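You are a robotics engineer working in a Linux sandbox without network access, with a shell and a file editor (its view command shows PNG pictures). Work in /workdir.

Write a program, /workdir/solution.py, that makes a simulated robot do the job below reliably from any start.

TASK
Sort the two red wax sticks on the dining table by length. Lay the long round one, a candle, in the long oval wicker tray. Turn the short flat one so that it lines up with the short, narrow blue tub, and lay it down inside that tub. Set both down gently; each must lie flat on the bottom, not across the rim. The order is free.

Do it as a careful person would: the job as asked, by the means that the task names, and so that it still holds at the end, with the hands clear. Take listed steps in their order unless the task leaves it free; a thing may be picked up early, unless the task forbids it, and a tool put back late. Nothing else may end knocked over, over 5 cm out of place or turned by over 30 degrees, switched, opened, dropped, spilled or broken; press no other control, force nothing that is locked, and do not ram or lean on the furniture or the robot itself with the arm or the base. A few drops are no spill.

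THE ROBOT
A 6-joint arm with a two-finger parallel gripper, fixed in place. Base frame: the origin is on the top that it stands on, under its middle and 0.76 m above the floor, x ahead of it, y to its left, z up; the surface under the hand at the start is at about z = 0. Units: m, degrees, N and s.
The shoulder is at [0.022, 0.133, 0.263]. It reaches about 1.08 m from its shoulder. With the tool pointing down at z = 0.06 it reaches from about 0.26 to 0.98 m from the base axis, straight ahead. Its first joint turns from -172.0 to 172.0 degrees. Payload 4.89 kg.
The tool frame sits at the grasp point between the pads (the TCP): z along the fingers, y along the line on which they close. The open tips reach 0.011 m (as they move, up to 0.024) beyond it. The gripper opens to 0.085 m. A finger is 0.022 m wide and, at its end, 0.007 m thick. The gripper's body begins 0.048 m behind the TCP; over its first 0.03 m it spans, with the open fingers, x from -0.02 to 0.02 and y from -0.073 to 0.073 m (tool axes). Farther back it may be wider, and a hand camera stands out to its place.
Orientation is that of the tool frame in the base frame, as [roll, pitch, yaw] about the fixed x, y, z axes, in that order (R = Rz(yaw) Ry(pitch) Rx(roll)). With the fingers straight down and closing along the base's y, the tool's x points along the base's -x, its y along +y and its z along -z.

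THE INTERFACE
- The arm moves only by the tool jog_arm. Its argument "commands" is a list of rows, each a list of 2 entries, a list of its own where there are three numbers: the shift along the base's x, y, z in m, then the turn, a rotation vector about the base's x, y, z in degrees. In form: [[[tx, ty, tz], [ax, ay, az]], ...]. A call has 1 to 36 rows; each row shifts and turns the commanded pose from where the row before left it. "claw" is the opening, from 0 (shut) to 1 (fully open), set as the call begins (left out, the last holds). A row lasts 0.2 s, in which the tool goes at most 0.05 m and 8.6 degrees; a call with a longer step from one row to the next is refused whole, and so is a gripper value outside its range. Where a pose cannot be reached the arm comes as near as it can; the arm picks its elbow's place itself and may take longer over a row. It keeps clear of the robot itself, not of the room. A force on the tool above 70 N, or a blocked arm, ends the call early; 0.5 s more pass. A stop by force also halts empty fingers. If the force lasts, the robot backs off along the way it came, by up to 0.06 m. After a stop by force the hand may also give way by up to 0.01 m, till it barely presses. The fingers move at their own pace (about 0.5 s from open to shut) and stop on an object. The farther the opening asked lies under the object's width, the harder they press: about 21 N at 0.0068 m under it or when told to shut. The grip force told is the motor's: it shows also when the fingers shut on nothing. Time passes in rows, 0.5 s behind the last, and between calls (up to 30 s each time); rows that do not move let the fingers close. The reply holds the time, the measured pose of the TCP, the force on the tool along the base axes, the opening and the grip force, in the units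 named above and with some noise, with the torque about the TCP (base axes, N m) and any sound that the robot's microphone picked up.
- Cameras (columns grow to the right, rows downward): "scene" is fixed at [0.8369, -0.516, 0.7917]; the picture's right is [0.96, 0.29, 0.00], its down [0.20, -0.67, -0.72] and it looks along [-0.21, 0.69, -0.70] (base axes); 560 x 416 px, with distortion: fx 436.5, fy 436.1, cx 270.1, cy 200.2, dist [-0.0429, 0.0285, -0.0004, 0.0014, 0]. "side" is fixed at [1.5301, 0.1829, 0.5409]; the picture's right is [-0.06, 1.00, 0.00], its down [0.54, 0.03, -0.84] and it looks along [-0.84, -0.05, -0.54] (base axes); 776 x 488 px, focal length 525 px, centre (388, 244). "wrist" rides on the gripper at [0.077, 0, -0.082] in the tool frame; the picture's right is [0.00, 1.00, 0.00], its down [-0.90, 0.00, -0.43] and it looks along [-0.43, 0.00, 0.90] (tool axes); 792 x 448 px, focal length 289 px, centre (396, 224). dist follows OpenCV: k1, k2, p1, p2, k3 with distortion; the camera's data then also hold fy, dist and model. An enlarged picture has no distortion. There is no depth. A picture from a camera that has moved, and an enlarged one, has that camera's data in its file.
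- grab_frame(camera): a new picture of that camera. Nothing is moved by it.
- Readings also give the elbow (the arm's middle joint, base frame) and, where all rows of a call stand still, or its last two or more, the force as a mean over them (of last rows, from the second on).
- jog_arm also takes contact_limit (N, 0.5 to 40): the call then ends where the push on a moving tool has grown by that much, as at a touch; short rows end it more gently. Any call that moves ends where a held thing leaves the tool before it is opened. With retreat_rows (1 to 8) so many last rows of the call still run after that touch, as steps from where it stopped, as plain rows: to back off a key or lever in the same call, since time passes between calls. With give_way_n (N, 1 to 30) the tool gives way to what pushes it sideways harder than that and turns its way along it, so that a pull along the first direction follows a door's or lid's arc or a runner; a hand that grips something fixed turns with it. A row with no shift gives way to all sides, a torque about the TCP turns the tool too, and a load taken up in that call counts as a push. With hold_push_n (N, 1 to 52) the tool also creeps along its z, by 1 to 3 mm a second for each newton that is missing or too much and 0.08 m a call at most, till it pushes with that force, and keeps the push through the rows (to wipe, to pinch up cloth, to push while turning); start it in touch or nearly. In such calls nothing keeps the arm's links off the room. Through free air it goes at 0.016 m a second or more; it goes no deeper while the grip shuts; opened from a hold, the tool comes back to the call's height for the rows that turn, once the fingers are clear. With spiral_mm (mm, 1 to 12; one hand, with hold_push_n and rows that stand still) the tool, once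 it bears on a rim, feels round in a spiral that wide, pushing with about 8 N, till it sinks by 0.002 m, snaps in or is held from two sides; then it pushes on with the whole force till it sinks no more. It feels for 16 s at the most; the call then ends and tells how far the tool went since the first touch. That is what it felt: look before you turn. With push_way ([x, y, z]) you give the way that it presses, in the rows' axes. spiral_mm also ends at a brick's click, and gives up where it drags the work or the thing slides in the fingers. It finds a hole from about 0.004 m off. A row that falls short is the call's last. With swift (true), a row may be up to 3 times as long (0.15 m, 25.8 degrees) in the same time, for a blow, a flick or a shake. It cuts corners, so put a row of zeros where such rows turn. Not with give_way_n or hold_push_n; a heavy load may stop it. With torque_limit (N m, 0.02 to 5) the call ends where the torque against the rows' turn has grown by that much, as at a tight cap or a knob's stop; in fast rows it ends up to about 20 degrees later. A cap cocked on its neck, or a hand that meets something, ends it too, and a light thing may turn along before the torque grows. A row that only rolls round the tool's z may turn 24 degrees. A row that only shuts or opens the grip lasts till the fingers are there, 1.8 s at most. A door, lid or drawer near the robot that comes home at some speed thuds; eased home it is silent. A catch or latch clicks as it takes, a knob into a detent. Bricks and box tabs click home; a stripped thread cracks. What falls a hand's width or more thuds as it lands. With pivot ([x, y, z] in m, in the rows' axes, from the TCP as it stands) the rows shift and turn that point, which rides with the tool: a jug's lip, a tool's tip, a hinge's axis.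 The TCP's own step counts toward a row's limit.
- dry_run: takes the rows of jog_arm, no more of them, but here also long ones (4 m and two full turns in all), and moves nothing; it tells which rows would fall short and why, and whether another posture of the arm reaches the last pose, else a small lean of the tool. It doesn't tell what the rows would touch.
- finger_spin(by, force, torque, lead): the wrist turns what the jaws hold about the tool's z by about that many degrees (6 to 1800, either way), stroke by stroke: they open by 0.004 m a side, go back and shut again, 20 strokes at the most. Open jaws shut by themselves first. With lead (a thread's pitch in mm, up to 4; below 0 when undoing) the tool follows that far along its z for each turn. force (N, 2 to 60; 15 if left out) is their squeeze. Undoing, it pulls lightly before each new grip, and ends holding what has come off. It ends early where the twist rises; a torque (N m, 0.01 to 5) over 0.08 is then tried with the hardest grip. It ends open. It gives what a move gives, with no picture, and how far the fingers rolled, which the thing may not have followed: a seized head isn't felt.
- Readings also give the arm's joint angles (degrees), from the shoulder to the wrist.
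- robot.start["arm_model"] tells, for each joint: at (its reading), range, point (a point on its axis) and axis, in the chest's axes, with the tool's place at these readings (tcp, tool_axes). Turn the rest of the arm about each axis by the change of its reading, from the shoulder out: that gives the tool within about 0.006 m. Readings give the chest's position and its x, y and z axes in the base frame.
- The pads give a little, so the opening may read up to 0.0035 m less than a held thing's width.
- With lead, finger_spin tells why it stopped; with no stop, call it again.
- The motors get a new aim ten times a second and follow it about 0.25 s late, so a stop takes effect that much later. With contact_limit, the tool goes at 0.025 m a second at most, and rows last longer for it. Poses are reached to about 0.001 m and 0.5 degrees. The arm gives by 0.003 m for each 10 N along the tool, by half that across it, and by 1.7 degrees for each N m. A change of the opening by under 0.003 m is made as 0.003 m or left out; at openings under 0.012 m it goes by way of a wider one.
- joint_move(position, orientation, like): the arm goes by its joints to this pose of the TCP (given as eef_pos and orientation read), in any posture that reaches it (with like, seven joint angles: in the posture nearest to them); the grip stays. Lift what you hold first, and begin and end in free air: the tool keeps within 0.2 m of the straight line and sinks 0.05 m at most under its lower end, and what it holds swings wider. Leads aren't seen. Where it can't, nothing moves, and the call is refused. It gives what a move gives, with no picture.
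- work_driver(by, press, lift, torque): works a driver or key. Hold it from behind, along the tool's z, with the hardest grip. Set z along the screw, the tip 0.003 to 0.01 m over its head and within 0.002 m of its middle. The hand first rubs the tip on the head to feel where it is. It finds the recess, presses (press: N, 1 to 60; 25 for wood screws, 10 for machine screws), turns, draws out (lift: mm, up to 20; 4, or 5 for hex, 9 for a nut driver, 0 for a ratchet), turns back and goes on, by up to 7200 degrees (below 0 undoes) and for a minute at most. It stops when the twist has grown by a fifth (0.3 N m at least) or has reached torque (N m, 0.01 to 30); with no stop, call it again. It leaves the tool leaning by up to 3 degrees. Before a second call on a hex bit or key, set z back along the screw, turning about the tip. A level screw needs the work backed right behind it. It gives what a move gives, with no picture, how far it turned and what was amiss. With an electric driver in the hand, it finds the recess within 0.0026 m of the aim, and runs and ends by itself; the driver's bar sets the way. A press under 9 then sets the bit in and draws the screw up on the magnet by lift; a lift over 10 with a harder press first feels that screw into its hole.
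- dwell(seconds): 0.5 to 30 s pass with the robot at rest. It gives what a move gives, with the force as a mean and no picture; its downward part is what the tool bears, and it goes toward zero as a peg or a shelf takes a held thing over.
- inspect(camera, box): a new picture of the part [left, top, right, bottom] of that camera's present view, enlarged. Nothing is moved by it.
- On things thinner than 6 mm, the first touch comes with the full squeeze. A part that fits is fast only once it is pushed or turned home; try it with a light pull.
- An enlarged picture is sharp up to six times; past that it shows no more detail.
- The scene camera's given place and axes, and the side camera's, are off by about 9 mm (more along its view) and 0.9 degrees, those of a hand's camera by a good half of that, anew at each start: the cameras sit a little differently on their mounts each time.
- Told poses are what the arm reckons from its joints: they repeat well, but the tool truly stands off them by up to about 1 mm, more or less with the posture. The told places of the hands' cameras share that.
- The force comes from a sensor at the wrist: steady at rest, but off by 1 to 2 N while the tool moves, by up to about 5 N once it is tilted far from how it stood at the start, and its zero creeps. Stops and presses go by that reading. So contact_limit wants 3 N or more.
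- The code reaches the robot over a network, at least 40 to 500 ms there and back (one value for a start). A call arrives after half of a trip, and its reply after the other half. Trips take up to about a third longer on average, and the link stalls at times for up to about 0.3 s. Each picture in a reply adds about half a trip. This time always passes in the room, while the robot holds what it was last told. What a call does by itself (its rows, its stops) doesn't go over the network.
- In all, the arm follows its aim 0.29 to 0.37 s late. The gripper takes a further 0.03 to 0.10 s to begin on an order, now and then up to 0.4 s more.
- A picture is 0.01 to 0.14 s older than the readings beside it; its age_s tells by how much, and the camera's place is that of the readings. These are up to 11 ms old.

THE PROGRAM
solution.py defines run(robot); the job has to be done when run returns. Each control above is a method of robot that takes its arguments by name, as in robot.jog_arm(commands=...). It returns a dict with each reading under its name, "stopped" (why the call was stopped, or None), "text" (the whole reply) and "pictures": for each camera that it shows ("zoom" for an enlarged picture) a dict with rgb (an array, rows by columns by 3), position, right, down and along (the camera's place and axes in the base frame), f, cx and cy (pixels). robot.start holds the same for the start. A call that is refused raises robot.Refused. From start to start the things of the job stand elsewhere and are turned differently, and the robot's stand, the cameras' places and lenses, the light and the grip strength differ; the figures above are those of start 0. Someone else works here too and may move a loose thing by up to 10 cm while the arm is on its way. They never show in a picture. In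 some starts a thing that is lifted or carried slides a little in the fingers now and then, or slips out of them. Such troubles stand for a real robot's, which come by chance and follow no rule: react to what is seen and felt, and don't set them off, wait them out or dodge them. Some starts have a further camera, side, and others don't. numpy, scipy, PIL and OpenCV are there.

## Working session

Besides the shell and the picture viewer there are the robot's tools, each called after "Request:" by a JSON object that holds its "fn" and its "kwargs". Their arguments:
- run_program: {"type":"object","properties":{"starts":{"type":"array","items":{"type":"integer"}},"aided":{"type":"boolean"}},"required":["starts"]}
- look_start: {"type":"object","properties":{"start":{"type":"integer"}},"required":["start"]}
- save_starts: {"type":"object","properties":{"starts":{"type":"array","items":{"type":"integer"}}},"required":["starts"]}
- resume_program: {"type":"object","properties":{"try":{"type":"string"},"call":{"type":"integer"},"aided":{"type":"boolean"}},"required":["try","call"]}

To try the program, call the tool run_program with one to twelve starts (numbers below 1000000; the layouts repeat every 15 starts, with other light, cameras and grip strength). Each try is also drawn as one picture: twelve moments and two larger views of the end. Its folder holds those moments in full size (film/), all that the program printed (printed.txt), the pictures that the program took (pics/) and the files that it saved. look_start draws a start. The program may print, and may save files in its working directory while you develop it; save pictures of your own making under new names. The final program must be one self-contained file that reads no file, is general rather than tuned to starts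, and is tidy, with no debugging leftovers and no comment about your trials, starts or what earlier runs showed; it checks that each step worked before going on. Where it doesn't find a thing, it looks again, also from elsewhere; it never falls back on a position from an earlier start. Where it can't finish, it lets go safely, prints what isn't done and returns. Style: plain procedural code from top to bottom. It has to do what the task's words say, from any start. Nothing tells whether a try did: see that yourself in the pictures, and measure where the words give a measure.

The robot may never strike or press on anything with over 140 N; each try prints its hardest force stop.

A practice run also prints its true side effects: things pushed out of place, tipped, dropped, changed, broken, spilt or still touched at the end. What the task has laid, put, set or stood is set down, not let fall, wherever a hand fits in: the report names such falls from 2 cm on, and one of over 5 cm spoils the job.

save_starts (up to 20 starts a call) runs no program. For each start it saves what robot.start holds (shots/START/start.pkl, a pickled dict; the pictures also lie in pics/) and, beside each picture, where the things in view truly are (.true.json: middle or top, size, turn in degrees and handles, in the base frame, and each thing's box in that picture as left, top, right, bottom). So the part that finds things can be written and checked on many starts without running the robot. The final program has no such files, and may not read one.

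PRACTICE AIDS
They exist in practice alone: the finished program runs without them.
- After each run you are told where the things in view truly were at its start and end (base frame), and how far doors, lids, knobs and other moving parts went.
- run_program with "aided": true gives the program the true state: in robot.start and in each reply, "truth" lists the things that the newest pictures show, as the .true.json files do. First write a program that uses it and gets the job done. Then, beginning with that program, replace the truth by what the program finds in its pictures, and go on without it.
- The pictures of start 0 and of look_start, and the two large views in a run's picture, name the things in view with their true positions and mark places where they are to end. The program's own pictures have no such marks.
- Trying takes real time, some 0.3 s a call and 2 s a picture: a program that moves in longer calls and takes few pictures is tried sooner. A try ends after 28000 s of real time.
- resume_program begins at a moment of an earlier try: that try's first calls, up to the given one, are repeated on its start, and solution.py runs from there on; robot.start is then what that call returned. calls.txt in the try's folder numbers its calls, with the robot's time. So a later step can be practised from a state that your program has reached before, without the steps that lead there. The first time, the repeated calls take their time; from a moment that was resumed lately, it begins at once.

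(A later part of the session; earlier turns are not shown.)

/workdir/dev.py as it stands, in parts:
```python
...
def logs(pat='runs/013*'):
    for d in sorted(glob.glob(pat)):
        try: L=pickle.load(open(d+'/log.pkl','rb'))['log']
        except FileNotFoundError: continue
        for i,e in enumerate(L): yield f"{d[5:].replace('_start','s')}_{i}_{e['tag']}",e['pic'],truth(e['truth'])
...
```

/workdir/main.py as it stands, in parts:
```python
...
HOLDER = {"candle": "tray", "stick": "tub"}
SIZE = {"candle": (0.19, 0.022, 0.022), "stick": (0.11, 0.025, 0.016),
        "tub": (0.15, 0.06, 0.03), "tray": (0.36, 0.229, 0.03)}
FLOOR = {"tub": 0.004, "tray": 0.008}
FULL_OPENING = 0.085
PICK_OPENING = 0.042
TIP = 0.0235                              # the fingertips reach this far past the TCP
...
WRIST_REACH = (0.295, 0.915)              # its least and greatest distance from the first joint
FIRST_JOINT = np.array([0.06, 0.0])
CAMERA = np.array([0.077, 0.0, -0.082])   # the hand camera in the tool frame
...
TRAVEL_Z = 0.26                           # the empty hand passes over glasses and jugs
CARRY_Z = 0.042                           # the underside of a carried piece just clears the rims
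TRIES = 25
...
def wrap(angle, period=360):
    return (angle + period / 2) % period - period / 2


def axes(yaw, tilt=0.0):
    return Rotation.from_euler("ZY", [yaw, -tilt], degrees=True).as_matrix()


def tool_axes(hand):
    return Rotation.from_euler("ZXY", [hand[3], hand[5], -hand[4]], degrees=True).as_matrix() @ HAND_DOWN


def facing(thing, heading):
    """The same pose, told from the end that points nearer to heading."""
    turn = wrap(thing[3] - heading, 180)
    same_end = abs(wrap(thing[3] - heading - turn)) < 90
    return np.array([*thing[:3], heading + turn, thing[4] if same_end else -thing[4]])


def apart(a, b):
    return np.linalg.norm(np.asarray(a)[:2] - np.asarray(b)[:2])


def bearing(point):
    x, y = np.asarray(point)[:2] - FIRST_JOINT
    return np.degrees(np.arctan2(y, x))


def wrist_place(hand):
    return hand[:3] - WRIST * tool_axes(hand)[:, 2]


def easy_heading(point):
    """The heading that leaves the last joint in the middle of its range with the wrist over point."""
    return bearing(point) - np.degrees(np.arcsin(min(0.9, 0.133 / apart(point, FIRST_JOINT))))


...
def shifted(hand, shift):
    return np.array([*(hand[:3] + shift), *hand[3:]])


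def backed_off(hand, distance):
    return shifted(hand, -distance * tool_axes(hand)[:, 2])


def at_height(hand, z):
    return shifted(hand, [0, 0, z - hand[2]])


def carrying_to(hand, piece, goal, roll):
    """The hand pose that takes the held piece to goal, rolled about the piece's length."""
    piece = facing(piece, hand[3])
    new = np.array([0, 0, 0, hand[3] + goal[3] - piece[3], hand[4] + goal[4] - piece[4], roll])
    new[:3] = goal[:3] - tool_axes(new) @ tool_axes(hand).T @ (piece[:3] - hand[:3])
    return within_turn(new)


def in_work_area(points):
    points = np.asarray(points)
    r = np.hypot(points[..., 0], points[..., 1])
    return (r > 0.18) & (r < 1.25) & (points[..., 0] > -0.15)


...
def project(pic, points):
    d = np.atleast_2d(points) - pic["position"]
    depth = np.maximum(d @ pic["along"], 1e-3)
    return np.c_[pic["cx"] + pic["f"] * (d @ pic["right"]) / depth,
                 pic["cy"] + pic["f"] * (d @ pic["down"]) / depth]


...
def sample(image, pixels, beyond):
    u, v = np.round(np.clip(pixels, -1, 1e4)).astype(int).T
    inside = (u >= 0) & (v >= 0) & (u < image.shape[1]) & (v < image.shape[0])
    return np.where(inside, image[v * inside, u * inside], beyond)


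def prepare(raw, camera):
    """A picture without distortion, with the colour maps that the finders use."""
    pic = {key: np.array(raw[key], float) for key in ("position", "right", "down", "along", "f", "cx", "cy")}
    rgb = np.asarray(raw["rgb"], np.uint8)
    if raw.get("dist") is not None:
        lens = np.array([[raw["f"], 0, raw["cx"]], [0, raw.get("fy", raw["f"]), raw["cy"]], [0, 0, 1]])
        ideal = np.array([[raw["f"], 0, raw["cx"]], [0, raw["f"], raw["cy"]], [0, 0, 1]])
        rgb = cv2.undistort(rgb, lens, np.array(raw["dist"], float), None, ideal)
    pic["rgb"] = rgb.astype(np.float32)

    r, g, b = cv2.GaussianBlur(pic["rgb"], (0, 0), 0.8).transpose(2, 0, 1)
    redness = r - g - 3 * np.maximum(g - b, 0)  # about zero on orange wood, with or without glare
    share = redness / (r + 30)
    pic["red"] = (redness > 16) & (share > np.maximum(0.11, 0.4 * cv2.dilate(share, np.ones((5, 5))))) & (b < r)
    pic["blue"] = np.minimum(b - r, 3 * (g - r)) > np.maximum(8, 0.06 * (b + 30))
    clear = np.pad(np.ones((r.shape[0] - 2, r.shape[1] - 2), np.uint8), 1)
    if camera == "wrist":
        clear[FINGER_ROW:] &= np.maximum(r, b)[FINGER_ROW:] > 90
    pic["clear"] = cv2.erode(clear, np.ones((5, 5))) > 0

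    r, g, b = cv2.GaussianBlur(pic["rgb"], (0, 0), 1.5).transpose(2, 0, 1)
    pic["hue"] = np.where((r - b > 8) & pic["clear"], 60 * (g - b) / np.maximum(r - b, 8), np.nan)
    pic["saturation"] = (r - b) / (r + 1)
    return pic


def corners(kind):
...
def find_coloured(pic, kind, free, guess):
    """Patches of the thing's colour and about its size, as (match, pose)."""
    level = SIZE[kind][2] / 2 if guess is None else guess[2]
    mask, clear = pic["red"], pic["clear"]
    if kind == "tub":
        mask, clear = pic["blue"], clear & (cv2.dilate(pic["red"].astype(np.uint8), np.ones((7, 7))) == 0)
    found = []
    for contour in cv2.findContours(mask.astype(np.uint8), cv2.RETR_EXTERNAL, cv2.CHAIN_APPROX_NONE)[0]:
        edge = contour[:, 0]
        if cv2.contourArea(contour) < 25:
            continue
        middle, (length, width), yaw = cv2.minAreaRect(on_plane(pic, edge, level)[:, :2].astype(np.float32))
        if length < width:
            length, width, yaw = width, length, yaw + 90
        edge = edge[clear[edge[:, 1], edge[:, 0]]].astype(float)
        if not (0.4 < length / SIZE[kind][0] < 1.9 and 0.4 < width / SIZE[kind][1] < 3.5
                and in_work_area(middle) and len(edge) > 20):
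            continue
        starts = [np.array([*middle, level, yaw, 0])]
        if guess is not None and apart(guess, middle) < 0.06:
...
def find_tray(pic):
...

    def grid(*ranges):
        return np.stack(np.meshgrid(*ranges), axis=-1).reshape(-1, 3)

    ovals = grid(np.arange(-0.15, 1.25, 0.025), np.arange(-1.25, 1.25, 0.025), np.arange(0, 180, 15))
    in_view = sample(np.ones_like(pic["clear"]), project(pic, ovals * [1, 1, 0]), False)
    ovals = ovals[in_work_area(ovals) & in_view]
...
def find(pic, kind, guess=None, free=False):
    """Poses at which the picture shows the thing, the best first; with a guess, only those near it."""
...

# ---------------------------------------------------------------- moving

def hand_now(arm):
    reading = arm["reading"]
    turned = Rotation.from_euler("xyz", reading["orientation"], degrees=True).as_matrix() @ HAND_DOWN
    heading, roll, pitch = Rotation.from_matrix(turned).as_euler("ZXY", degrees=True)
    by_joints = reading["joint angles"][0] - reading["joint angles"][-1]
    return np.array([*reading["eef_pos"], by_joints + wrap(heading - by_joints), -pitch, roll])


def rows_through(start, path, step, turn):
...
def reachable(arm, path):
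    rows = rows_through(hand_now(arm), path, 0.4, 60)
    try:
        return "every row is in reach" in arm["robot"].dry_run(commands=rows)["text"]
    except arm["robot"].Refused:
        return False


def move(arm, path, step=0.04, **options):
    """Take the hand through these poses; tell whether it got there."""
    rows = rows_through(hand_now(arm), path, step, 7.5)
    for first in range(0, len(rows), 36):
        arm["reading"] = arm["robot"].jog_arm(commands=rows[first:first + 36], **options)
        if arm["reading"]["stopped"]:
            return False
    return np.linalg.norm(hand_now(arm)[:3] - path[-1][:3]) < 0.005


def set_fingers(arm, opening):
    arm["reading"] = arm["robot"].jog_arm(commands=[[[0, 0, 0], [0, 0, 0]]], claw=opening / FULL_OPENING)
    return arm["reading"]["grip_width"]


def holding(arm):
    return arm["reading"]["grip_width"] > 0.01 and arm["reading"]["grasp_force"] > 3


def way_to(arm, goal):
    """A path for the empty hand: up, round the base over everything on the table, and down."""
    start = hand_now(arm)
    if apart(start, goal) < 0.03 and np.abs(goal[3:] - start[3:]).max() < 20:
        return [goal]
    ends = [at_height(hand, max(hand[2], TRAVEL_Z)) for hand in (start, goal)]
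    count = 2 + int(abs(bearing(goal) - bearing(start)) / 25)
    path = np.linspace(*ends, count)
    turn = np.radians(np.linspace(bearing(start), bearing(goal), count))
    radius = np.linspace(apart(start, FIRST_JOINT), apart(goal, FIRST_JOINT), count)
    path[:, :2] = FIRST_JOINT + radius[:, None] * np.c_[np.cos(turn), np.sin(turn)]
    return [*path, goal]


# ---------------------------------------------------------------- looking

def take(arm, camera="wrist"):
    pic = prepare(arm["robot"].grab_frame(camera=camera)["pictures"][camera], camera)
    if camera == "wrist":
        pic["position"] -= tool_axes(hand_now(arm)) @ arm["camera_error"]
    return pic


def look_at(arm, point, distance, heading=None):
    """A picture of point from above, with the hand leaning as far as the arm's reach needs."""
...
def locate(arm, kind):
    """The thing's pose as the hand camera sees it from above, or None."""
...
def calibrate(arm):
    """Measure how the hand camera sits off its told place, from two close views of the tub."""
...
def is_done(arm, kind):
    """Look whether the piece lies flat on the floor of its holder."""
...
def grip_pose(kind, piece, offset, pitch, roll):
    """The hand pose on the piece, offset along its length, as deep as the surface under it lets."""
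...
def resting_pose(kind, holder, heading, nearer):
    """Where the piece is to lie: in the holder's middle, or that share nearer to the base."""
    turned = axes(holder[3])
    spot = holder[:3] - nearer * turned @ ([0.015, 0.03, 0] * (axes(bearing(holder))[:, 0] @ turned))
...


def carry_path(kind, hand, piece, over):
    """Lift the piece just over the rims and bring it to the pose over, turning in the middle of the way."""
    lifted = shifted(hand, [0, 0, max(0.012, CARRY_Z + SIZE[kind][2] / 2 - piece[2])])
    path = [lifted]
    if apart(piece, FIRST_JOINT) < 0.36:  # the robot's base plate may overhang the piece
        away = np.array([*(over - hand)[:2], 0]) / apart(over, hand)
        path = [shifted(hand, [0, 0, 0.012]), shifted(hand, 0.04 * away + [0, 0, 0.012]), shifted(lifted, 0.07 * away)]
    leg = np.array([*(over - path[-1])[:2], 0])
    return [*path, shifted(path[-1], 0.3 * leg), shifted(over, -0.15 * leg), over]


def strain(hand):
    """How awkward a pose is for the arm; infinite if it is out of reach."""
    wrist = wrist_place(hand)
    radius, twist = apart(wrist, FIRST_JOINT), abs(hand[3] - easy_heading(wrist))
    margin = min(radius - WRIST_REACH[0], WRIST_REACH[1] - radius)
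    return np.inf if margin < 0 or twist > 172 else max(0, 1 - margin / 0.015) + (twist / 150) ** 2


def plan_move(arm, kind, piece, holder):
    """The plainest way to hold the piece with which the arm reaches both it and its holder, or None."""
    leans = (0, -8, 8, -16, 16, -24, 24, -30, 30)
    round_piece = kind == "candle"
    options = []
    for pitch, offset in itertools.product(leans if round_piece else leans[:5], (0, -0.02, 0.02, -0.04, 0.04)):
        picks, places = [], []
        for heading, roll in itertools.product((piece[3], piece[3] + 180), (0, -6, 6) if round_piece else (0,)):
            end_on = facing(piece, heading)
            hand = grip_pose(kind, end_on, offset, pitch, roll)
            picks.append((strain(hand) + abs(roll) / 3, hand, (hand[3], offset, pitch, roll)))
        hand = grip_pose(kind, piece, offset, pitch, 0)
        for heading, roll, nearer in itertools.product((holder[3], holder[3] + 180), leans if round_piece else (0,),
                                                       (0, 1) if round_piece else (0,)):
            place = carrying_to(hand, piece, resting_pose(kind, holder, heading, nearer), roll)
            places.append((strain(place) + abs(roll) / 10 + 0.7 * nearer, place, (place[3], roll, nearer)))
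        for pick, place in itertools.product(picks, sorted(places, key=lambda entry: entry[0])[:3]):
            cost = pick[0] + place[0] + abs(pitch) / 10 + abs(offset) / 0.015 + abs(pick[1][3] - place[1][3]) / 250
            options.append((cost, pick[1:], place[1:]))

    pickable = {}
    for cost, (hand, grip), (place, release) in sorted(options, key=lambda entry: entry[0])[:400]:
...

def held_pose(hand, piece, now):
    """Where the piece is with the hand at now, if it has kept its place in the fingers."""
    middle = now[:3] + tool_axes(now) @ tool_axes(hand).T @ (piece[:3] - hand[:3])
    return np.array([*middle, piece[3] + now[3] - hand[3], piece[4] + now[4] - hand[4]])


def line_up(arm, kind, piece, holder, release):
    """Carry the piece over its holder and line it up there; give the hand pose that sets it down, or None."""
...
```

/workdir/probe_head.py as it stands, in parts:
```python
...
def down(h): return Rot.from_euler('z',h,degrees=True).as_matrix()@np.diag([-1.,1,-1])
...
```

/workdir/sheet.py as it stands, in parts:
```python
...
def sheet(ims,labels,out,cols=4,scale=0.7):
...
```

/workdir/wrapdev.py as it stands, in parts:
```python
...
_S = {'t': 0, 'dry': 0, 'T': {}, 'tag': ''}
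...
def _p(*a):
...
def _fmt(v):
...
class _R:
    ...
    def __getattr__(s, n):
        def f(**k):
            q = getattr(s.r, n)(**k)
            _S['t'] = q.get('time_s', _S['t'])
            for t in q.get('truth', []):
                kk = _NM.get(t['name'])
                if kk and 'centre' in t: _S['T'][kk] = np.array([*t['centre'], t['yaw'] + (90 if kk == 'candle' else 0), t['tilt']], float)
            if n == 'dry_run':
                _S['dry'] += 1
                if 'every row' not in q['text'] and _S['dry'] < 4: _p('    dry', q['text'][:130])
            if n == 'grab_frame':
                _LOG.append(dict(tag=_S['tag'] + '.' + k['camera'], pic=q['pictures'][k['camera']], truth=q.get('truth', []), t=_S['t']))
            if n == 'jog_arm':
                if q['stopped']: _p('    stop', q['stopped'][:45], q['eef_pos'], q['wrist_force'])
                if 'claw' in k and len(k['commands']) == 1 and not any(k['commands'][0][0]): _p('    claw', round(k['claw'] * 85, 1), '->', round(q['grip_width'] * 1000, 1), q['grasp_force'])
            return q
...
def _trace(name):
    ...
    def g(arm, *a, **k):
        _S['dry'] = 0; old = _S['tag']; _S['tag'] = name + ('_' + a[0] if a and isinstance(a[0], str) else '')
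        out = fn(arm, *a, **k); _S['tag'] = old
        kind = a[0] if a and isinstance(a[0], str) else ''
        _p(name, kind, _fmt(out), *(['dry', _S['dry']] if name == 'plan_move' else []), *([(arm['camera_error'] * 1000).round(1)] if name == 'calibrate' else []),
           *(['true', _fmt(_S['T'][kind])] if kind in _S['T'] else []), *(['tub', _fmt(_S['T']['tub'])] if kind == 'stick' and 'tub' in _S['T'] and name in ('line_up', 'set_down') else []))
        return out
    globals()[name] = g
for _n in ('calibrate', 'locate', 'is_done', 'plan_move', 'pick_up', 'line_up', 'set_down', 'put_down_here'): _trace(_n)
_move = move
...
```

View /workdir/pics/sheet.png

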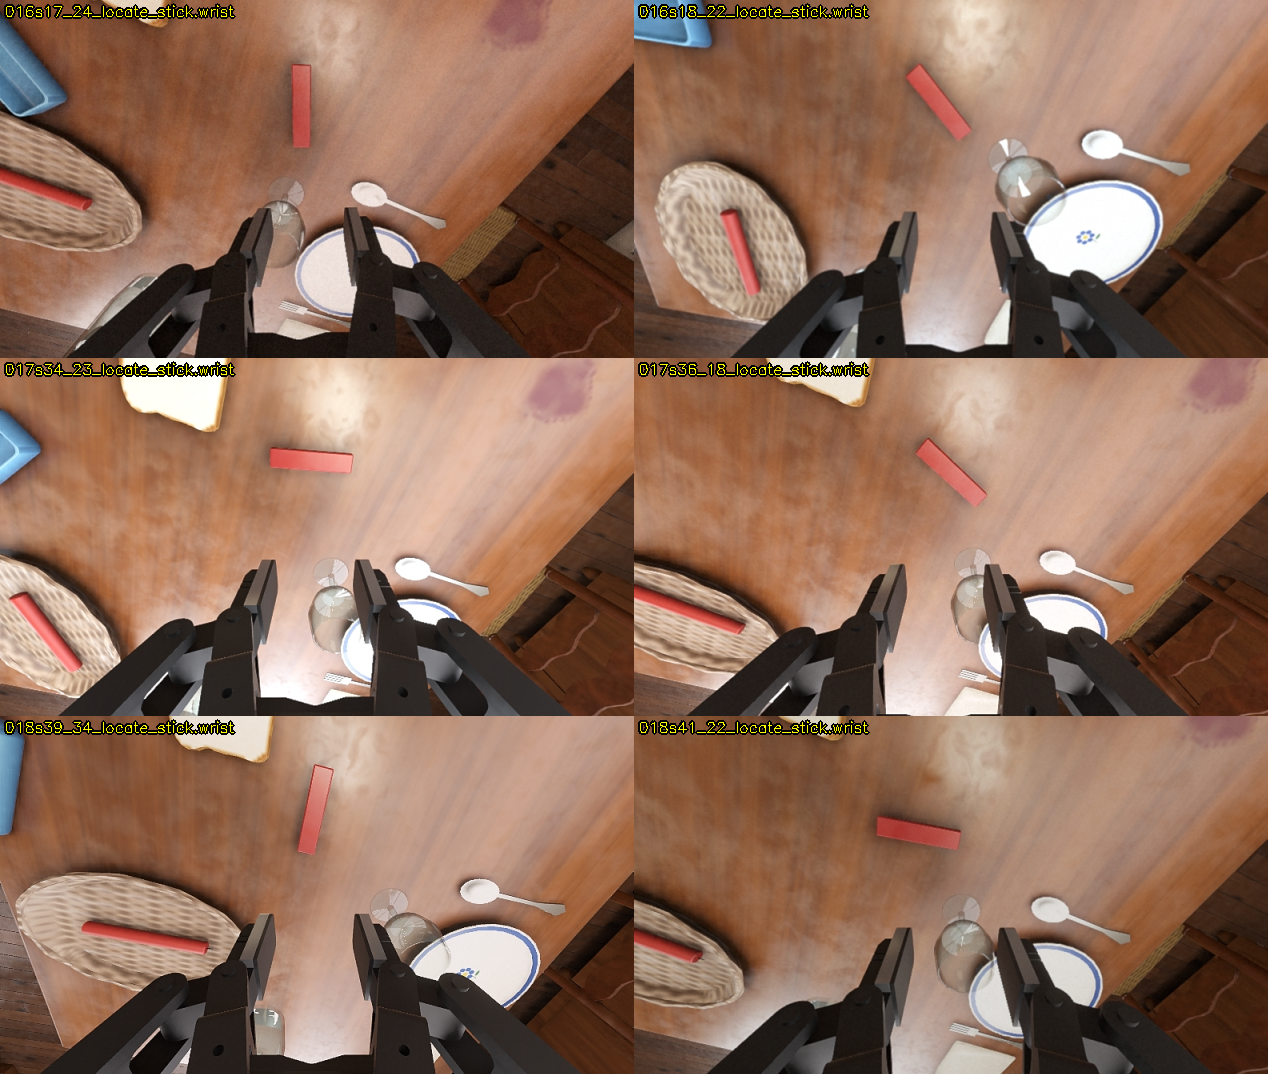

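```bash
cd /workdir && cat > t_glass.py <<'EOF'
from dev import *
from sheet import sheet
import main as M
def grid(*r): return np.stack(np.meshgrid(*r),axis=-1).reshape(-1,3)
def edges(pic):
    grey=np.log(cv2.GaussianBlur(pic['rgb'],(0,0),1.2)[...,2]+20)
    slope=np.hypot(*np.gradient(grey))
    own=cv2.dilate((pic['red']|~pic['clear']).astype(np.uint8),np.ones((13,13)))>0
    return cv2.dilate(((slope>0.022)&~own).astype(np.uint8),np.ones((15,15)))
ims=[];labs=[]
for name,raw,T in logs('runs/01[678]*'):
    if 'locate_stick.wrist' in name and 'glass' in T and 'stick' in T:
        pic=M.prepare(raw,'wrist'); E=edges(pic)
        d=M.apart(T['glass'],T['stick']); g=T['glass'][:2]-T['stick'][:2]; a=np.degrees(np.arctan2(g[1],g[0]))
        out=[]
        for rel in range(0,360,30):
            hand=np.array([*T['stick'][:2],0.028,a+180+rel,0,0])
            P=hand[:3]+grid(np.linspace(0.06,0.11,4),np.linspace(-0.04,0.04,5),[-0.075])@M.tool_axes(hand).T
            out.append(M.sample(E,M.project(pic,P),0).mean())
        print(name[:7],f'{d:.3f}',' '.join(f'{x:.1f}' for x in out))
        if d<0.2:
            im=raw['rgb'].copy(); im[E>0,1]=255; ims.append(im);labs.append(name)
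sheet(ims[:9],labs[:9],'pics/sheet.png',3,0.5)
EOF
python3 t_glass.py
cat > t_plan.py <<'EOF'
import numpy as np, main as M, sys
M.reachable=lambda arm,path: True
M.way_to=lambda arm,g:[g]
rng=np.random.default_rng(0); none=0; N=250
for i in range(N):
    c=np.array([rng.uniform(0.25,0.36),rng.uniform(-0.13,0.08),0.011,rng.uniform(0,180),0])
    t=np.array([rng.uniform(0.98,1.07),rng.uniform(-0.1,0.1),0.015,rng.uniform(0,180),0])
    p=M.plan_move({},'candle',c,t)
    if p is None: none+=1; print(c.round(2),t.round(2))
print(none,N)
EOF
time python3 t_plan.py | tail -30
```

```text
016s17_ 0.143 0.8 0.7 0.2 0.1 0.1 0.3 0.3 0.6 0.8 0.9 0.9 0.8
016s18_ 0.130 0.5 0.3 0.1 0.3 0.2 0.1 0.4 0.7 0.7 0.8 0.5 0.2
017s30_ 0.265 0.1 0.1 0.0 0.0 0.1 0.1 0.3 0.6 0.7 0.7 0.8 0.4
017s31_ 0.256 0.0 0.0 0.0 0.0 0.1 0.1 0.3 0.5 0.5 0.6 0.7 0.3
017s34_ 0.191 0.3 0.2 0.0 0.1 0.1 0.1 0.2 0.5 0.4 0.5 0.7 0.5
017s35_ 0.204 0.2 0.1 0.0 0.1 0.2 0.5 0.5 0.5 0.7 0.8 0.7 0.3
017s36_ 0.153 0.5 0.4 0.1 0.0 0.2 0.5 0.5 0.3 0.6 0.8 0.5 0.5
017s38_ 0.217 0.2 0.1 0.0 0.1 0.1 0.4 0.6 0.5 0.7 0.9 0.8 0.5
017s38_ 0.215 0.1 0.1 0.0 0.0 0.0 0.1 0.3 0.4 0.8 0.8 0.5 0.2
018s39_ 0.189 0.3 0.2 0.0 0.1 0.1 0.4 0.5 0.7 0.8 0.8 0.6 0.2
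018s40_ 0.217 0.0 0.1 0.2 0.3 0.4 0.6 0.8 0.9 1.0 0.8 0.5 0.1
018s41_ 0.138 0.7 0.5 0.1 0.2 0.5 0.5 0.4 0.6 0.8 0.8 0.8 0.5
018s41_ 0.138 0.6 0.4 0.1 0.1 0.3 0.5 0.5 0.6 0.8 0.8 0.7 0.3
018s42_ 0.157 0.4 0.3 0.0 0.1 0.3 0.4 0.5 0.7 0.7 0.8 0.4 0.3
018s43_ 0.238 0.1 0.0 0.0 0.1 0.1 0.3 0.3 0.4 0.8 0.9 0.9 0.7
018s44_ 0.191 0.2 0.1 0.1 0.0 0.0 0.1 0.5 0.3 0.7 0.8 0.4 0.2
[ 2.50e-01 -4.00e-02  1.00e-02  7.82e+01  0.00e+00] [1.030e+00 4.000e-02 2.000e-02 2.772e+01 0.000e+00]
1 250
real	0m42.780s
user	0m42.926s
sys	0m0.024s
```

```bash
cd /workdir && python3 - <<'EOF'
import re
s=open('t_glass.py').read()
s=s.replace("""    grey=np.log(cv2.GaussianBlur(pic['rgb'],(0,0),1.2)[...,2]+20)
    slope=np.hypot(*np.gradient(grey))""","""    sat=pic['saturation']
    slope=cv2.morphologyEx(sat,cv2.MORPH_GRADIENT,np.ones((5,5)))/10
""").replace("slope>0.022","slope>0.011")
open('t_glass.py','w').write(s)
EOF
python3 t_glass.py
```

```text
016s17_ 0.143 0.5 0.6 0.2 0.1 0.0 0.0 0.0 0.0 0.0 0.0 0.0 0.2
016s18_ 0.130 0.3 0.2 0.0 0.0 0.0 0.0 0.0 0.0 0.0 0.1 0.1 0.1
017s30_ 0.265 0.0 0.0 0.0 0.0 0.0 0.0 0.0 0.1 0.2 0.2 0.0 0.0
017s31_ 0.256 0.0 0.0 0.0 0.0 0.0 0.0 0.0 0.1 0.2 0.1 0.0 0.0
017s34_ 0.191 0.1 0.1 0.0 0.0 0.0 0.0 0.0 0.2 0.1 0.0 0.1 0.1
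017s35_ 0.204 0.1 0.1 0.0 0.0 0.0 0.0 0.0 0.2 0.2 0.0 0.0 0.0
017s36_ 0.153 0.3 0.2 0.1 0.0 0.0 0.0 0.0 0.0 0.0 0.0 0.1 0.2
017s38_ 0.217 0.1 0.1 0.0 0.0 0.0 0.0 0.1 0.2 0.2 0.1 0.0 0.0
017s38_ 0.215 0.1 0.1 0.0 0.0 0.0 0.0 0.1 0.2 0.2 0.1 0.0 0.0
018s39_ 0.189 0.1 0.1 0.0 0.0 0.0 0.1 0.2 0.1 0.0 0.1 0.1 0.0
018s40_ 0.217 0.0 0.0 0.0 0.1 0.2 0.1 0.0 0.0 0.1 0.1 0.0 0.0
018s41_ 0.138 0.4 0.4 0.1 0.0 0.1 0.1 0.1 0.1 0.0 0.0 0.0 0.1
018s41_ 0.138 0.3 0.2 0.1 0.0 0.0 0.0 0.0 0.1 0.0 0.0 0.1 0.1
018s42_ 0.157 0.3 0.2 0.0 0.0 0.0 0.0 0.1 0.2 0.1 0.0 0.0 0.1
018s43_ 0.238 0.0 0.0 0.0 0.0 0.0 0.0 0.0 0.2 0.4 0.2 0.0 0.0
018s44_ 0.191 0.1 0.1 0.1 0.0 0.0 0.0 0.0 0.1 0.0 0.0 0.0 0.1
```

View /workdir/pics/sheet.png

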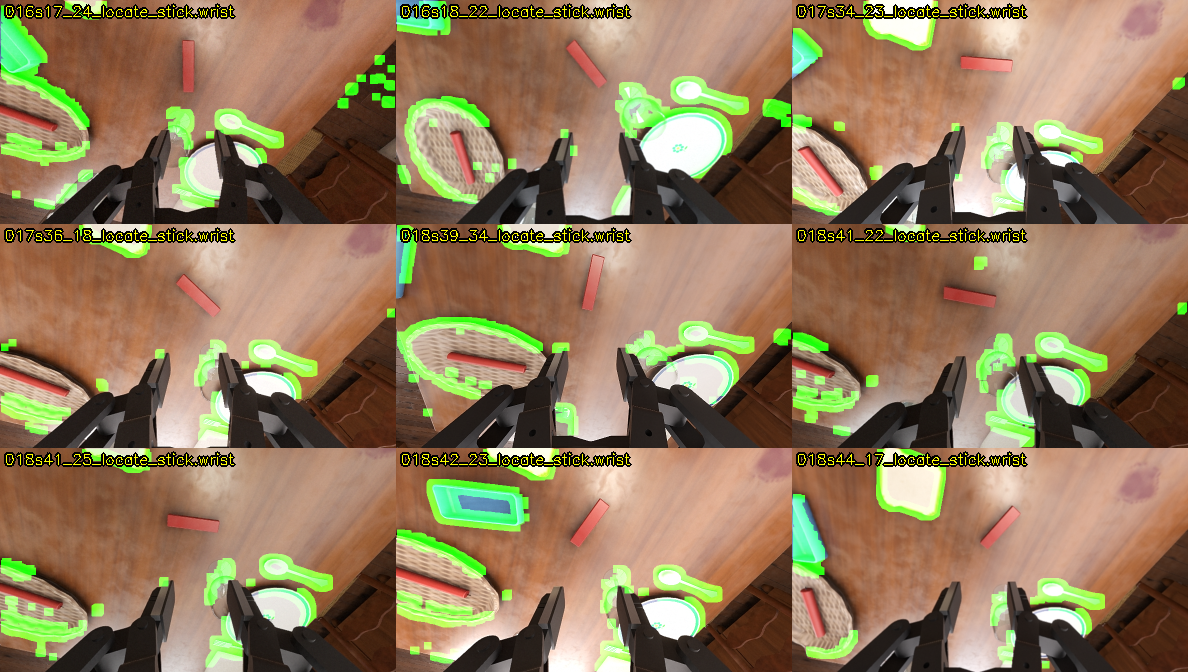

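```bash
cd /workdir && cp main.py main_v1.py && python3 - <<'EOF'
s=open('main.py').read()
def rep(a,b,n=1):
    global s
    assert s.count(a)==n,(s.count(a),a)
    s=s.replace(a,b)
def between(a,b,new):
    global s
    i=s.index(a); j=s.index(b,i) if b else len(s)
    s=s[:i]+new+s[j:]

rep('''def apart(a, b):''','''def grid(*ranges):
    return np.stack(np.meshgrid(*ranges), axis=-1).reshape(-1, 3)


def apart(a, b):''')
rep('''    def grid(*ranges):
        return np.stack(np.meshgrid(*ranges), axis=-1).reshape(-1, 3)

''','')
rep('''def in_work_area(points):''','''def held_pose(hand, piece, now):
    """Where the piece is with the hand at now, if it has kept its place in the fingers."""
    middle = now[:3] + tool_axes(now) @ tool_axes(hand).T @ (piece[:3] - hand[:3])
    return np.array([*middle, piece[3] + now[3] - hand[3], piece[4] + now[4] - hand[4]])


def in_work_area(points):''')
rep('''def prepare(raw, camera):''','''def grown(mask, size):
    return cv2.dilate(mask.astype(np.uint8), np.ones((size, size))) > 0


def prepare(raw, camera):''')
rep('''    pic["saturation"] = (r - b) / (r + 1)
''','''    pic["saturation"] = (r - b) / (r + 1)
    sharp = cv2.morphologyEx(pic["saturation"], cv2.MORPH_GRADIENT, np.ones((5, 5))) > 0.11
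    pic["clutter"] = grown(sharp & ~grown(pic["red"] | ~pic["clear"], 13), 15)  # glasses, dishes, food
''')
rep('''    mask, clear = pic["red"], pic["clear"]
    if kind == "tub":
        mask, clear = pic["blue"], clear & (cv2.dilate(pic["red"].astype(np.uint8), np.ones((7, 7))) == 0)
    found = []
    for contour in cv2.findContours(mask.astype(np.uint8), cv2.RETR_EXTERNAL, cv2.CHAIN_APPROX_NONE)[0]:
        edge = contour[:, 0]
        if cv2.contourArea(contour) < 25:
            continue
''','''    mask = pic["blue" if kind == "tub" else "red"]
    covered = grown(pic["red"], 7) & (kind == "tub")  # wax may lie across the tub
    clear = pic["clear"] & ~covered
    found = []
    for contour in cv2.findContours((mask | covered).astype(np.uint8), cv2.RETR_EXTERNAL, cv2.CHAIN_APPROX_NONE)[0]:
        edge = contour[mask[contour[..., 1], contour[..., 0]]]
        if cv2.contourArea(contour) < 25 or len(edge) <= 20:
            continue
''')
rep('''# ---------------------------------------------------------------- moving
''','''def find_lying(pic, kind, guess):
    """A loose piece near guess: flat on the table, unless it clearly lies higher or aslant; else None."""
    for piece in find(pic, kind, guess, free=True)[:1]:
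        level = SIZE[kind][2] / 2
        if piece[2] > level + 0.005 or abs(piece[4]) > 6:
            return piece
        return next(iter(find(pic, kind, np.array([*piece[:2], level, piece[3], 0]))), piece)
    return None


# ---------------------------------------------------------------- moving
''')
rep('rows_through(hand_now(arm), path, step, 7.5)','rows_through(hand_now(arm), path, step, 6.5)')
between('def way_to(','# ---------------------------------------------------------------- looking','''def draw_back(arm, distance):
    goal = backed_off(hand_now(arm), distance)
    return move(arm, [goal], step=0.01) or move(arm, [goal], step=0.01)


def way_to(arm, goal):
    """A path for the empty hand: up, round the base over everything on the table, and down."""
    start = hand_now(arm)
    if apart(start, goal) < 0.03 and np.abs(goal[3:] - start[3:]).max() < 20:
        return [goal]
    wrists = [wrist_place(start), wrist_place(goal)]
    count = 2 + int(max(abs(bearing(goal) - bearing(start)), abs(goal[3] - start[3])) / 25)
    path = np.linspace(*[at_height(hand, max(hand[2], TRAVEL_Z)) for hand in (start, goal)], count)
    turns = np.linspace(*map(bearing, wrists), count)
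    radii = np.linspace(*[np.clip(apart(wrist, FIRST_JOINT), *TRAVEL_REACH) for wrist in wrists], count)
    for hand, turn, radius in zip(path, turns, radii):
        hand[:2] += FIRST_JOINT + radius * axes(turn)[:2, 0] - wrist_place(hand)[:2]
    return [*path, goal]


''')
rep('''FIRST_JOINT = np''','''TRAVEL_REACH = (0.305, 0.86)              # the same with the hand raised
FIRST_JOINT = np''')

between('def carry_path(',None,'''def carry_path(kind, hand, piece, over):
    """Lift the piece level, just over the rims, and bring it to the pose over, turning in the middle of the way."""
    height = max(piece[2] + 0.012, CARRY_Z + SIZE[kind][2] / 2)
    lifted = carrying_to(hand, piece, np.array([*piece[:2], height, piece[3], 0]), hand[5])
    path = [lifted]
    if apart(piece, FIRST_JOINT) < 0.36:  # the robot's base plate may overhang the piece
        away = np.array([*(over - hand)[:2], 0]) / apart(over, hand)
        path = [shifted(hand, [0, 0, 0.012]), shifted(hand, 0.04 * away + [0, 0, 0.012]), shifted(lifted, 0.07 * away)]
    leg = np.array([*(over - path[-1])[:2], 0])
    return [*path, shifted(path[-1], 0.3 * leg), shifted(over, -0.15 * leg), over]


def strain(hand):
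    """How awkward a pose is for the arm; infinite if it is out of reach."""
    wrist = wrist_place(hand)
    radius, twist = apart(wrist, FIRST_JOINT), abs(hand[3] - easy_heading(wrist))
    margin = min(radius - WRIST_REACH[0], WRIST_REACH[1] - radius)
    return np.inf if margin < 0 or twist > 172 else max(0, 1 - margin / 0.015) + (twist / 150) ** 2


def risk(arm, pic, hand, opening):
    """How likely the hand is to meet something at this pose; infinite if the fingers would meet the tub."""
    if "tub" in arm["known"]:
        tub = arm["known"]["tub"]
        sides = np.outer([-1, 1], opening / 2 + np.array([0, 0.013]))
        fingers = hand[:3] + grid([-0.011, 0.011], sides, [0, TIP]) @ tool_axes(hand).T
        from_tub = np.abs((fingers - tub[:3]) @ axes(tub[3])) - np.array(SIZE["tub"]) / 2
        if np.any(np.all(from_tub < [0.003, 0.003, 0.001], axis=1)):
            return np.inf
    camera = hand[:3] + grid(np.linspace(0.06, 0.11, 4), np.linspace(-0.04, 0.04, 5), [-0.06]) @ tool_axes(hand).T
    return 5 * sample(pic["clutter"], project(pic, camera), False).mean()


def plan_move(arm, pic, kind, piece, holder, failed):
    """The plainest way to hold the piece with which the arm reaches both it and its holder, or None."""
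    if kind == "candle":
        leans, offsets = (0, -8, 8, -16, 16, -24, 24, -30, 30), np.arange(-3, 4) * 0.02
        pick_rolls, place_rolls, shares = (0, -6, 6), leans, (0, 1)
    else:
        leans, offsets = (0, -8, 8, -16, 16), np.arange(-2, 3) * 0.02
        pick_rolls = place_rolls = shares = (0,)
    options = []
    for pitch, offset in itertools.product(leans, offsets):
        picks, places = [], []
        for heading, roll in itertools.product((piece[3], piece[3] + 180), pick_rolls):
            hand = grip_pose(kind, facing(piece, heading), offset, pitch, roll)
            repeats = sum((apart(hand, old) < 0.03) * (1 + (abs(hand[3] - old[3]) < 90)) for old in failed)
            cost = strain(hand) + risk(arm, pic, hand, PICK_OPENING) + abs(roll) / 3 + 4 * repeats
            picks.append((cost, hand, (hand[3], offset, pitch, roll)))
        hand = grip_pose(kind, piece, offset, pitch, 0)
        for heading, roll, nearer in itertools.product((holder[3], holder[3] + 180), place_rolls, shares):
            place = carrying_to(hand, piece, resting_pose(kind, holder, heading, nearer), roll)
            places.append((strain(place) + abs(roll) / 10 + 0.7 * nearer, place, (place[3], roll, nearer)))
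        for pick, place in itertools.product(picks, sorted(places, key=lambda entry: entry[0])[:3]):
            cost = pick[0] + place[0] + abs(pitch) / 10 + abs(offset) / 0.015 + abs(pick[1][3] - place[1][3]) / 250
            if cost < np.inf:
                options.append((cost, pick[1:], place[1:]))

    pickable = {}
    for _, (hand, grip), (place, release) in sorted(options, key=lambda entry: entry[0])[:60]:
        path = [*way_to(arm, backed_off(hand, 0.07)), hand]
        if grip not in pickable:
            pickable[grip] = reachable(arm, path)
        over = shifted(place, [0, 0, CARRY_Z - FLOOR[HOLDER[kind]]])
        if pickable[grip] and reachable(arm, [*path, *carry_path(kind, hand, piece, over), place]):
            return hand, grip, release
    return None


# ---------------------------------------------------------------- handling

def lower_to(arm, hand):
    """Come down on this pose along the fingers, ready to stop at a touch; tell whether the hand is about there."""
    move(arm, [backed_off(hand, 0.045)], step=0.02)
    if not move(arm, [hand], step=0.01, contact_limit=3):
        move(arm, [backed_off(hand_now(arm), 0.0015)])
    return np.linalg.norm(hand_now(arm)[:3] - hand[:3]) < 0.008


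def tip_over(arm):
    """Tip a stick that stands between the fingers on its narrow side onto its broad one."""
    set_fingers(arm, 0.07)
    hand = backed_off(hand_now(arm), 0.016)
    move(arm, [hand])
    move(arm, [shifted(hand, 0.045 * tool_axes(hand)[:, 1])], step=0.005, contact_limit=6)


def pick_up(arm, kind, piece, grip):
    """Close the fingers on the piece; give its pose, or None if it has moved or isn't held."""
    heading, *hold = grip
    expected = facing(piece, heading)
    over = backed_off(grip_pose(kind, expected, *hold), 0.07)
    if not move(arm, way_to(arm, over), claw=PICK_OPENING / FULL_OPENING):
        return None
    piece = find_lying(take(arm), kind, expected)
    if piece is None:
        return None
    piece = arm["known"][kind] = facing(piece, heading)
    if apart(piece, expected) > 0.025 or abs(piece[3] - expected[3]) > 15:
        return None

    if lower_to(arm, grip_pose(kind, piece, *hold)):
        seen = find(take(arm), kind, piece)
        if seen and apart(seen[0], piece) < 0.01 and abs(wrap(seen[0][3] - piece[3], 180)) < 8:
            width = set_fingers(arm, 0)
            if holding(arm) and abs(width - SIZE[kind][1]) < 0.0025:
                return piece
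            if holding(arm) and kind == "stick" and width < 0.018:
                tip_over(arm)
            else:
                set_fingers(arm, PICK_OPENING)
    draw_back(arm, 0.06)
    return None


def shove(arm, pic, kind, piece, turn):
    """Push a piece that the fingers can't get round along its length; turn says which free end to take."""
    starts = []
    for heading, end, aside in itertools.product((piece[3], piece[3] + 180), (-1, 1), (0, -0.007, 0.007)):
        end_on = facing(piece, heading)
        hand = grip_pose(kind, end_on, end * (SIZE[kind][0] / 2 + 0.025), 0, 0)
        hand = shifted(hand, aside * tool_axes(hand)[:, 1])
        goal = shifted(hand, -end * 0.07 * axes(heading)[:, 0])
        cost = sum(strain(pose) + risk(arm, pic, pose, 0) for pose in (hand, goal)) + abs(aside) / 0.01
        outward = np.dot(goal[:2] - hand[:2], piece[:2] - arm["known"].get("tub", piece)[:2]) >= 0
        if cost < np.inf:
            starts.append((cost + 10 * (outward == turn % 2), hand, goal))
    for _, hand, goal in sorted(starts, key=lambda entry: entry[0]):
        path = way_to(arm, backed_off(hand, 0.07))
        if reachable(arm, [*path, hand, goal]):
            if move(arm, path, claw=0) and lower_to(arm, hand):
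                move(arm, [at_height(goal, hand_now(arm)[2])], step=0.005, contact_limit=6)
                move(arm, [shifted(hand_now(arm), 0.1 * (hand[:3] - goal[:3]))])
            draw_back(arm, 0.06)
            return


def bring_in(arm, kind, piece, holder, release):
    """Carry the piece over its holder, line it up and lower it; tell whether it is held on the floor."""
    heading, roll, nearer = release
    hand = hand_now(arm)
    piece = facing(piece, hand[3])
    rise = [0, 0, CARRY_Z - FLOOR[HOLDER[kind]]]
    slack = np.array((0.004, 0.001, 1.2) if kind == "stick" else (0.008, 0.008, 4))
    place = carrying_to(hand, piece, resting_pose(kind, holder, heading, nearer), roll)
    path = carry_path(kind, hand, piece, shifted(place, rise))
    for attempt in range(8):
        arrived = move(arm, path, step=0.025)
        piece, hand = held_pose(hand, piece, hand_now(arm)), hand_now(arm)
        arm["known"][kind] = np.array([*piece[:2], SIZE[kind][2] / 2, piece[3], 0])
        if not (arrived and holding(arm)):
            return False
        pic = take(arm)
        seen = find(pic, kind, piece, free=True)
        if seen and apart(seen[0], piece) < 0.04:
            piece = facing(seen[0], hand[3])
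        if kind == "stick":
            seen = find(pic, "tub", holder)
            if not seen:
                return False
            holder = arm["known"]["tub"] = seen[0]

        goal = resting_pose(kind, holder, heading, nearer)
        level = abs(piece[4]) < 3
        piece[4] *= not level
        place = carrying_to(hand, piece, goal, roll)
        path = [shifted(place, rise)]
        off = np.abs([*((goal[:3] - piece[:3]) @ axes(goal[3]))[:2], place[3] - hand[3]])
        if level and np.all(off < slack * (1 + attempt / 4)):
            move(arm, [shifted(place, [0, 0, -0.006])], step=0.003, contact_limit=3)
            if hand_now(arm)[2] < place[2] + 0.008 or not holding(arm) or kind == "candle":
                return holding(arm)
    return False


def let_go_in_tub(arm):
    """Release between walls that leave the fingers hardly any room to open."""
    width = arm["reading"]["grip_width"]
    set_fingers(arm, 0.038)
    if set_fingers(arm, max(0.0262, width + 0.001)) > 0.0265:  # they would wedge and lift the tub
        set_fingers(arm, 0)
    at_rim = at_height(hand_now(arm), 0.046)
    if not move(arm, [at_rim], step=0.003):
        move(arm, [at_rim], step=0.003)
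    set_fingers(arm, 0.029)


def let_go(arm):
    if abs(hand_now(arm)[5]) > 10:  # the lower finger needs room to open
        move(arm, [shifted(hand_now(arm), [0, 0, 0.0015])])
    set_fingers(arm, arm["reading"]["grip_width"] + 0.008)


def put_down_here(arm):
    """Set what the hand holds on whatever is under it."""
    if holding(arm):
        move(arm, [at_height(hand_now(arm), TIP)], step=0.003, contact_limit=3)
        let_go(arm)


def sort_piece(arm, kind):
    """Bring the piece into its holder, anew after each mishap; give what is amiss, or None."""
    failed, last_place, shoves = [], None, 0
    for _ in range(TRIES):
        if is_done(arm, kind):
            return None
        holder = arm["known"].get(HOLDER[kind])
        piece = None if holder is None else locate(arm, kind)
        if piece is None:
            return f"the {HOLDER[kind] if holder is None else kind} was not found"
        pic = look_at(arm, piece, 0.28)
        piece = find_lying(pic, kind, piece)
        if piece is None:
            continue
        arm["known"].update({"tub": tub for tub in find(pic, "tub", arm["known"].get("tub"))[:1]})
        if last_place is not None and apart(piece, last_place) > 0.015:
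            failed = []
        last_place = piece

        plan = plan_move(arm, pic, kind, piece, holder, failed) if len(failed) < 3 else None
        if plan is None:
            shove(arm, pic, kind, piece, shoves // 2)
            failed, shoves = [], shoves + 1
            continue
        hand, grip, release = plan
        piece = pick_up(arm, kind, piece, grip)
        if piece is None:
            failed.append(hand)
            continue
        if not bring_in(arm, kind, piece, holder, release):
            put_down_here(arm)
        elif kind == "stick":
            let_go_in_tub(arm)
        else:
            let_go(arm)
        draw_back(arm, 0.06)
    return None if is_done(arm, kind) else "it could not be laid flat inside"


def run(robot):
    arm = {"robot": robot, "reading": robot.start, "camera_error": np.zeros(3), "known": {},
           "fixed_cameras": [name for name in ("scene", "side") if name in robot.start["pictures"]]}
    amiss = dict.fromkeys(HOLDER, "the robot refused a move")
    try:
        calibrate(arm)
        for kind in (*HOLDER, *HOLDER):  # the second round checks that both still lie right
            amiss[kind] = sort_piece(arm, kind)
    except robot.Refused:
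        put_down_here(arm)
    move(arm, [at_height(hand_now(arm), max(TRAVEL_Z, hand_now(arm)[2]))])
    for kind, trouble in amiss.items():
        print(f"The {kind} lies in the {HOLDER[kind]}." if trouble is None
              else f"Not done: the {kind} is not in the {HOLDER[kind]}: {trouble}.")
''')
open('main.py','w').write(s)
w=open('wrapdev.py').read()
w=w.replace("('calibrate', 'locate', 'is_done', 'plan_move', 'pick_up', 'line_up', 'set_down', 'put_down_here')","('calibrate', 'locate', 'is_done', 'plan_move', 'pick_up', 'bring_in', 'shove', 'tip_over', 'let_go_in_tub')")
w=w.replace("kind = a[0] if a and isinstance(a[0], str) else ''","kind = next((x for x in a if isinstance(x, str)), 'stick' if name in ('tip_over', 'let_go_in_tub') else '')\n        if name == 'locate' and kind in ('tub', 'tray') and out is not None: return out")
w=w.replace("_p(name, kind, _fmt(out),","_p(name, kind, _fmt(out if name != 'plan_move' or out is None else (a[2], *out[1:])),")
w=w.replace("name in ('line_up', 'set_down')","name in ('bring_in', 'shove', 'let_go_in_tub')")
w=w.replace("round(q['grip_width'] * 1000, 1), q['grasp_force'])","round(q['grip_width'] * 1000, 1), q['grasp_force'], 'z', q['eef_pos'][2], 'stick z', _S['T'].get('stick', [0]*3)[2])")
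w=w.replace("_S['dry'] < 4: _p('    dry', q['text'][:130])","_S['dry'] < 2 and _S['tag'].startswith(('plan', 'shove')): _p('    dry', q['text'][:110])")
open('wrapdev.py','w').write(w)
EOF
cat main.py wrapdev.py > solution.py; python3 -c "import solution"; cat head.py | head -70; cat t_see.py | head -40
```

```text
import numpy as np, pickle
from scipy.spatial.transform import Rotation as Rot
LOG=[]
def frame(h,pitch=0,roll=0):
    return Rot.from_euler('ZYX',[h,-pitch,roll],degrees=True).as_matrix()@np.diag([-1.,1,-1])
def wrap(a,n=360): return (a+n/2)%n-n/2
def unit(h): return np.array([np.cos(np.radians(h)),np.sin(np.radians(h)),0])
def azi(p):
    d=np.array(p[:2])-[0.06,0]
    return np.degrees(np.arctan2(d[1],d[0])-np.arcsin(min(0.9,0.133/np.linalg.norm(d))))
def run(robot):
    r=robot.start; ang=np.zeros(3); K={}
    def T(n):
        for t in r['truth']:
            if t['name'] not in K or 'centre' in t or t['name'] in('wicker tray','laundry tablet tub'): K[t['name']]=dict(t,centre=np.array(t.get('centre',t.get('top'))))
        return K[n]
    def rows(p,a,step,turn=8):
        p0=np.array(r['eef_pos']); R0=Rot.from_euler('xyz',r['orientation'],degrees=True).as_matrix()
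        n=int(max(1,np.ceil(np.linalg.norm(p-p0)/step),np.ceil(np.linalg.norm(a-ang)/turn*1.05)))
        out=[]
        for i in range(1,n+1):
            R=frame(*(ang+(a-ang)*i/n))
            out.append([((p-p0)/n).tolist(),Rot.from_matrix(R@R0.T).as_rotvec(degrees=True).tolist()]); R0=R
        return out
    def ok(p,a):
        q=robot.dry_run(commands=rows(np.array(p),np.array(a,float),0.2,30))
        if 'every row' not in q['text']: print('   dry',np.round(p,3),np.round(a),q['text'][:150])
        return 'every row' in q['text']
    def go(p,a,tag='',step=0.04,**k):
        nonlocal r,ang
        p=np.array(p,float); a=np.array(a,float); rr=rows(p,a,step)
        for i in range(0,len(rr),36):
            r=robot.jog_arm(commands=rr[i:i+36],**k)
            if r['stopped']: break
        ang=a
        if r['stopped']:
            e=Rot.from_matrix(Rot.from_euler('xyz',r['orientation'],degrees=True).as_matrix()@np.diag([-1.,1,-1])).as_euler('ZYX',degrees=True); ang=np.array([a[0]+wrap(e[0]-a[0]),-e[1],e[2]])
        if tag or r['stopped'] or np.linalg.norm(p-r['eef_pos'])>0.003:
            print(tag,np.round(p,3),np.round(a),r['eef_pos'],r['wrist_force'],r['grip_width'],r['grasp_force'],(r['stopped'] or '')[11:44],r['time_s'],[(t['name'][:6],t['centre'],t['yaw'],t['tilt']) for t in r['truth'] if t['name'] in('candle','bottle wax stick') and np.linalg.norm(np.array(t['centre'])-r['eef_pos'])<0.2])
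    def pic(tag):
        q=robot.grab_frame(camera='wrist'); r['truth']=q['truth']
        LOG.append(dict(tag=tag,r={k:v for k,v in r.items() if k!='pictures'},pic=q['pictures']['wrist'],truth=q['truth'],ang=ang))
    def survey(n,tag):
        for dh in (-60,0,60):
            c=T(n)['centre']; h=azi(c)+dh
            for back in (0.06,0.02,-0.02):
                p=c-back*unit(h); p[2]=0.25
                if ok(p,[h,0,0]): break
            go(p,[h,0,0]); pic(tag)
    def claw(w):
        nonlocal r
        r=robot.jog_arm(commands=[[[0,0,0],[0,0,0]]],claw=w/0.085)
        return (round(r['grip_width']*1000,1),r['grasp_force'])
    def pick(n,off,tag,z,pitch=0):
        for i in range(4):
            t=T(n); c=t['centre']; h=azi(c)+wrap(t['yaw']+off-azi(c),180); a=[h,pitch,0]
            go([c[0],c[1],0.2 if i==0 else 0.09],a,claw=0.045/0.085)
            go([c[0],c[1],0.09],a); pic(tag+'_pre')
            if np.linalg.norm(T(n)['centre']-c)>0.003: print('MOVED early',n,c,T(n)['centre']); continue
            p=np.array([c[0],c[1],z+c[2]-(0.011 if off else 0.008)])-0.015*np.sin(np.radians(pitch))*unit(h)
            go(p,a,contact_limit=3,step=0.01); pic(tag+'_at')
            if np.linalg.norm(T(n)['centre']-c)>0.003:
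                print('MOVED late',n,c,T(n)['centre']); go([c[0],c[1],0.09],a); continue
            print('shut',claw(0))
            go([p[0],p[1],0.075],a,'lift',step=0.02); pic(tag+'_held')
            if r['grip_width']>0.015: return
            go([p[0],p[1],0.15],a,claw=0.045/0.085); pic(tag+'_lost')
import sys,time,itertools
from dev import *; import see
src=shots() if sys.argv[1]=='shots' else logs(sys.argv[1])
for n,p,T in src:
    cam='scene' if 'scene' in n else 'side' if 'side' in n else 'wrist'
    pic=see.prepare(p,cam); out=[]; t0=time.time()
    for k in('stick','candle','tub'):
        free=cam=='wrist' and sys.argv[1]!='shots'
        F=see.find(pic,k,free,z=T[k][2] if k in T and 'held' in n+'' or k in T and 'hover' in n else None); s=k[:2]
        for iou,vis,q in F[:2]:
            if iou<0.5: continue
            if k in T:
                e=(q[:3]-T[k][:3])*1000; s+=f" [{iou:.2f} {vis:.1f} {e[0]:.0f},{e[1]:.0f},{e[2]:.0f} y{see.wrap(q[3]-T[k][3],180):.1f}"+(f" t{q[4]:.1f}" if free else "")+f" b{q[5]:.1f}]"
            else: s+=f" [?{iou:.2f} {vis:.1f} {q[0]:.2f},{q[1]:.2f}]"
        out.append(s)
    print(n,' | '.join(out),f"{time.time()-t0:.1f}s")
```

```bash
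cd /workdir && cat > t_reg.py <<'EOF'
from dev import *
import main as M, main_v1 as V, sys
from multiprocessing import Pool
def one(a):
    name,raw,T=a; cam=name.split('.')[-1]
    pic=M.prepare(raw,cam); o=[]
    A=M.find(pic,'tub'); B=V.find(pic,'tub')
    if bool(A)!=bool(B) or (A and M.apart(A[0],B[0])>0.0007): o.append(f"{name} tub new {[p.round(3) for p in A[:1]]} old {[p.round(3) for p in B[:1]]} true {T.get('tub')}")
    for k in ('candle','stick'):
        if 'locate_'+k in name and cam=='wrist' and k in T:
            f=M.find(pic,k,T[k],free=True)
            if f: o.append(f"Z {k} {(f[0][2]-T[k][2])*1000:.1f} {f[0][4]:.1f}")
    return o
with Pool(6) as P: R=[x for o in P.map(one,list(logs('runs/01[678]*'))) for x in o]
for x in R:
    if x[0]!='Z': print(x)
for k in ('candle','stick'):
    v=np.array([[float(t) for t in x.split()[2:]] for x in R if x.startswith('Z '+k)]); print(k,len(v),v.mean(0),v.std(0),np.abs(v).max(0))
EOF
time python3 t_reg.py; nproc
```

```text
candle 32 [-5.915625  1.484375] [ 6.54609184 30.842332  ] [ 22.8 171. ]
stick 16 [-2.2875 -0.4   ] [6.72261807 2.84341344] [11.5  6. ]
2
real	0m12.999s
user	0m24.005s
sys	0m1.161s
```

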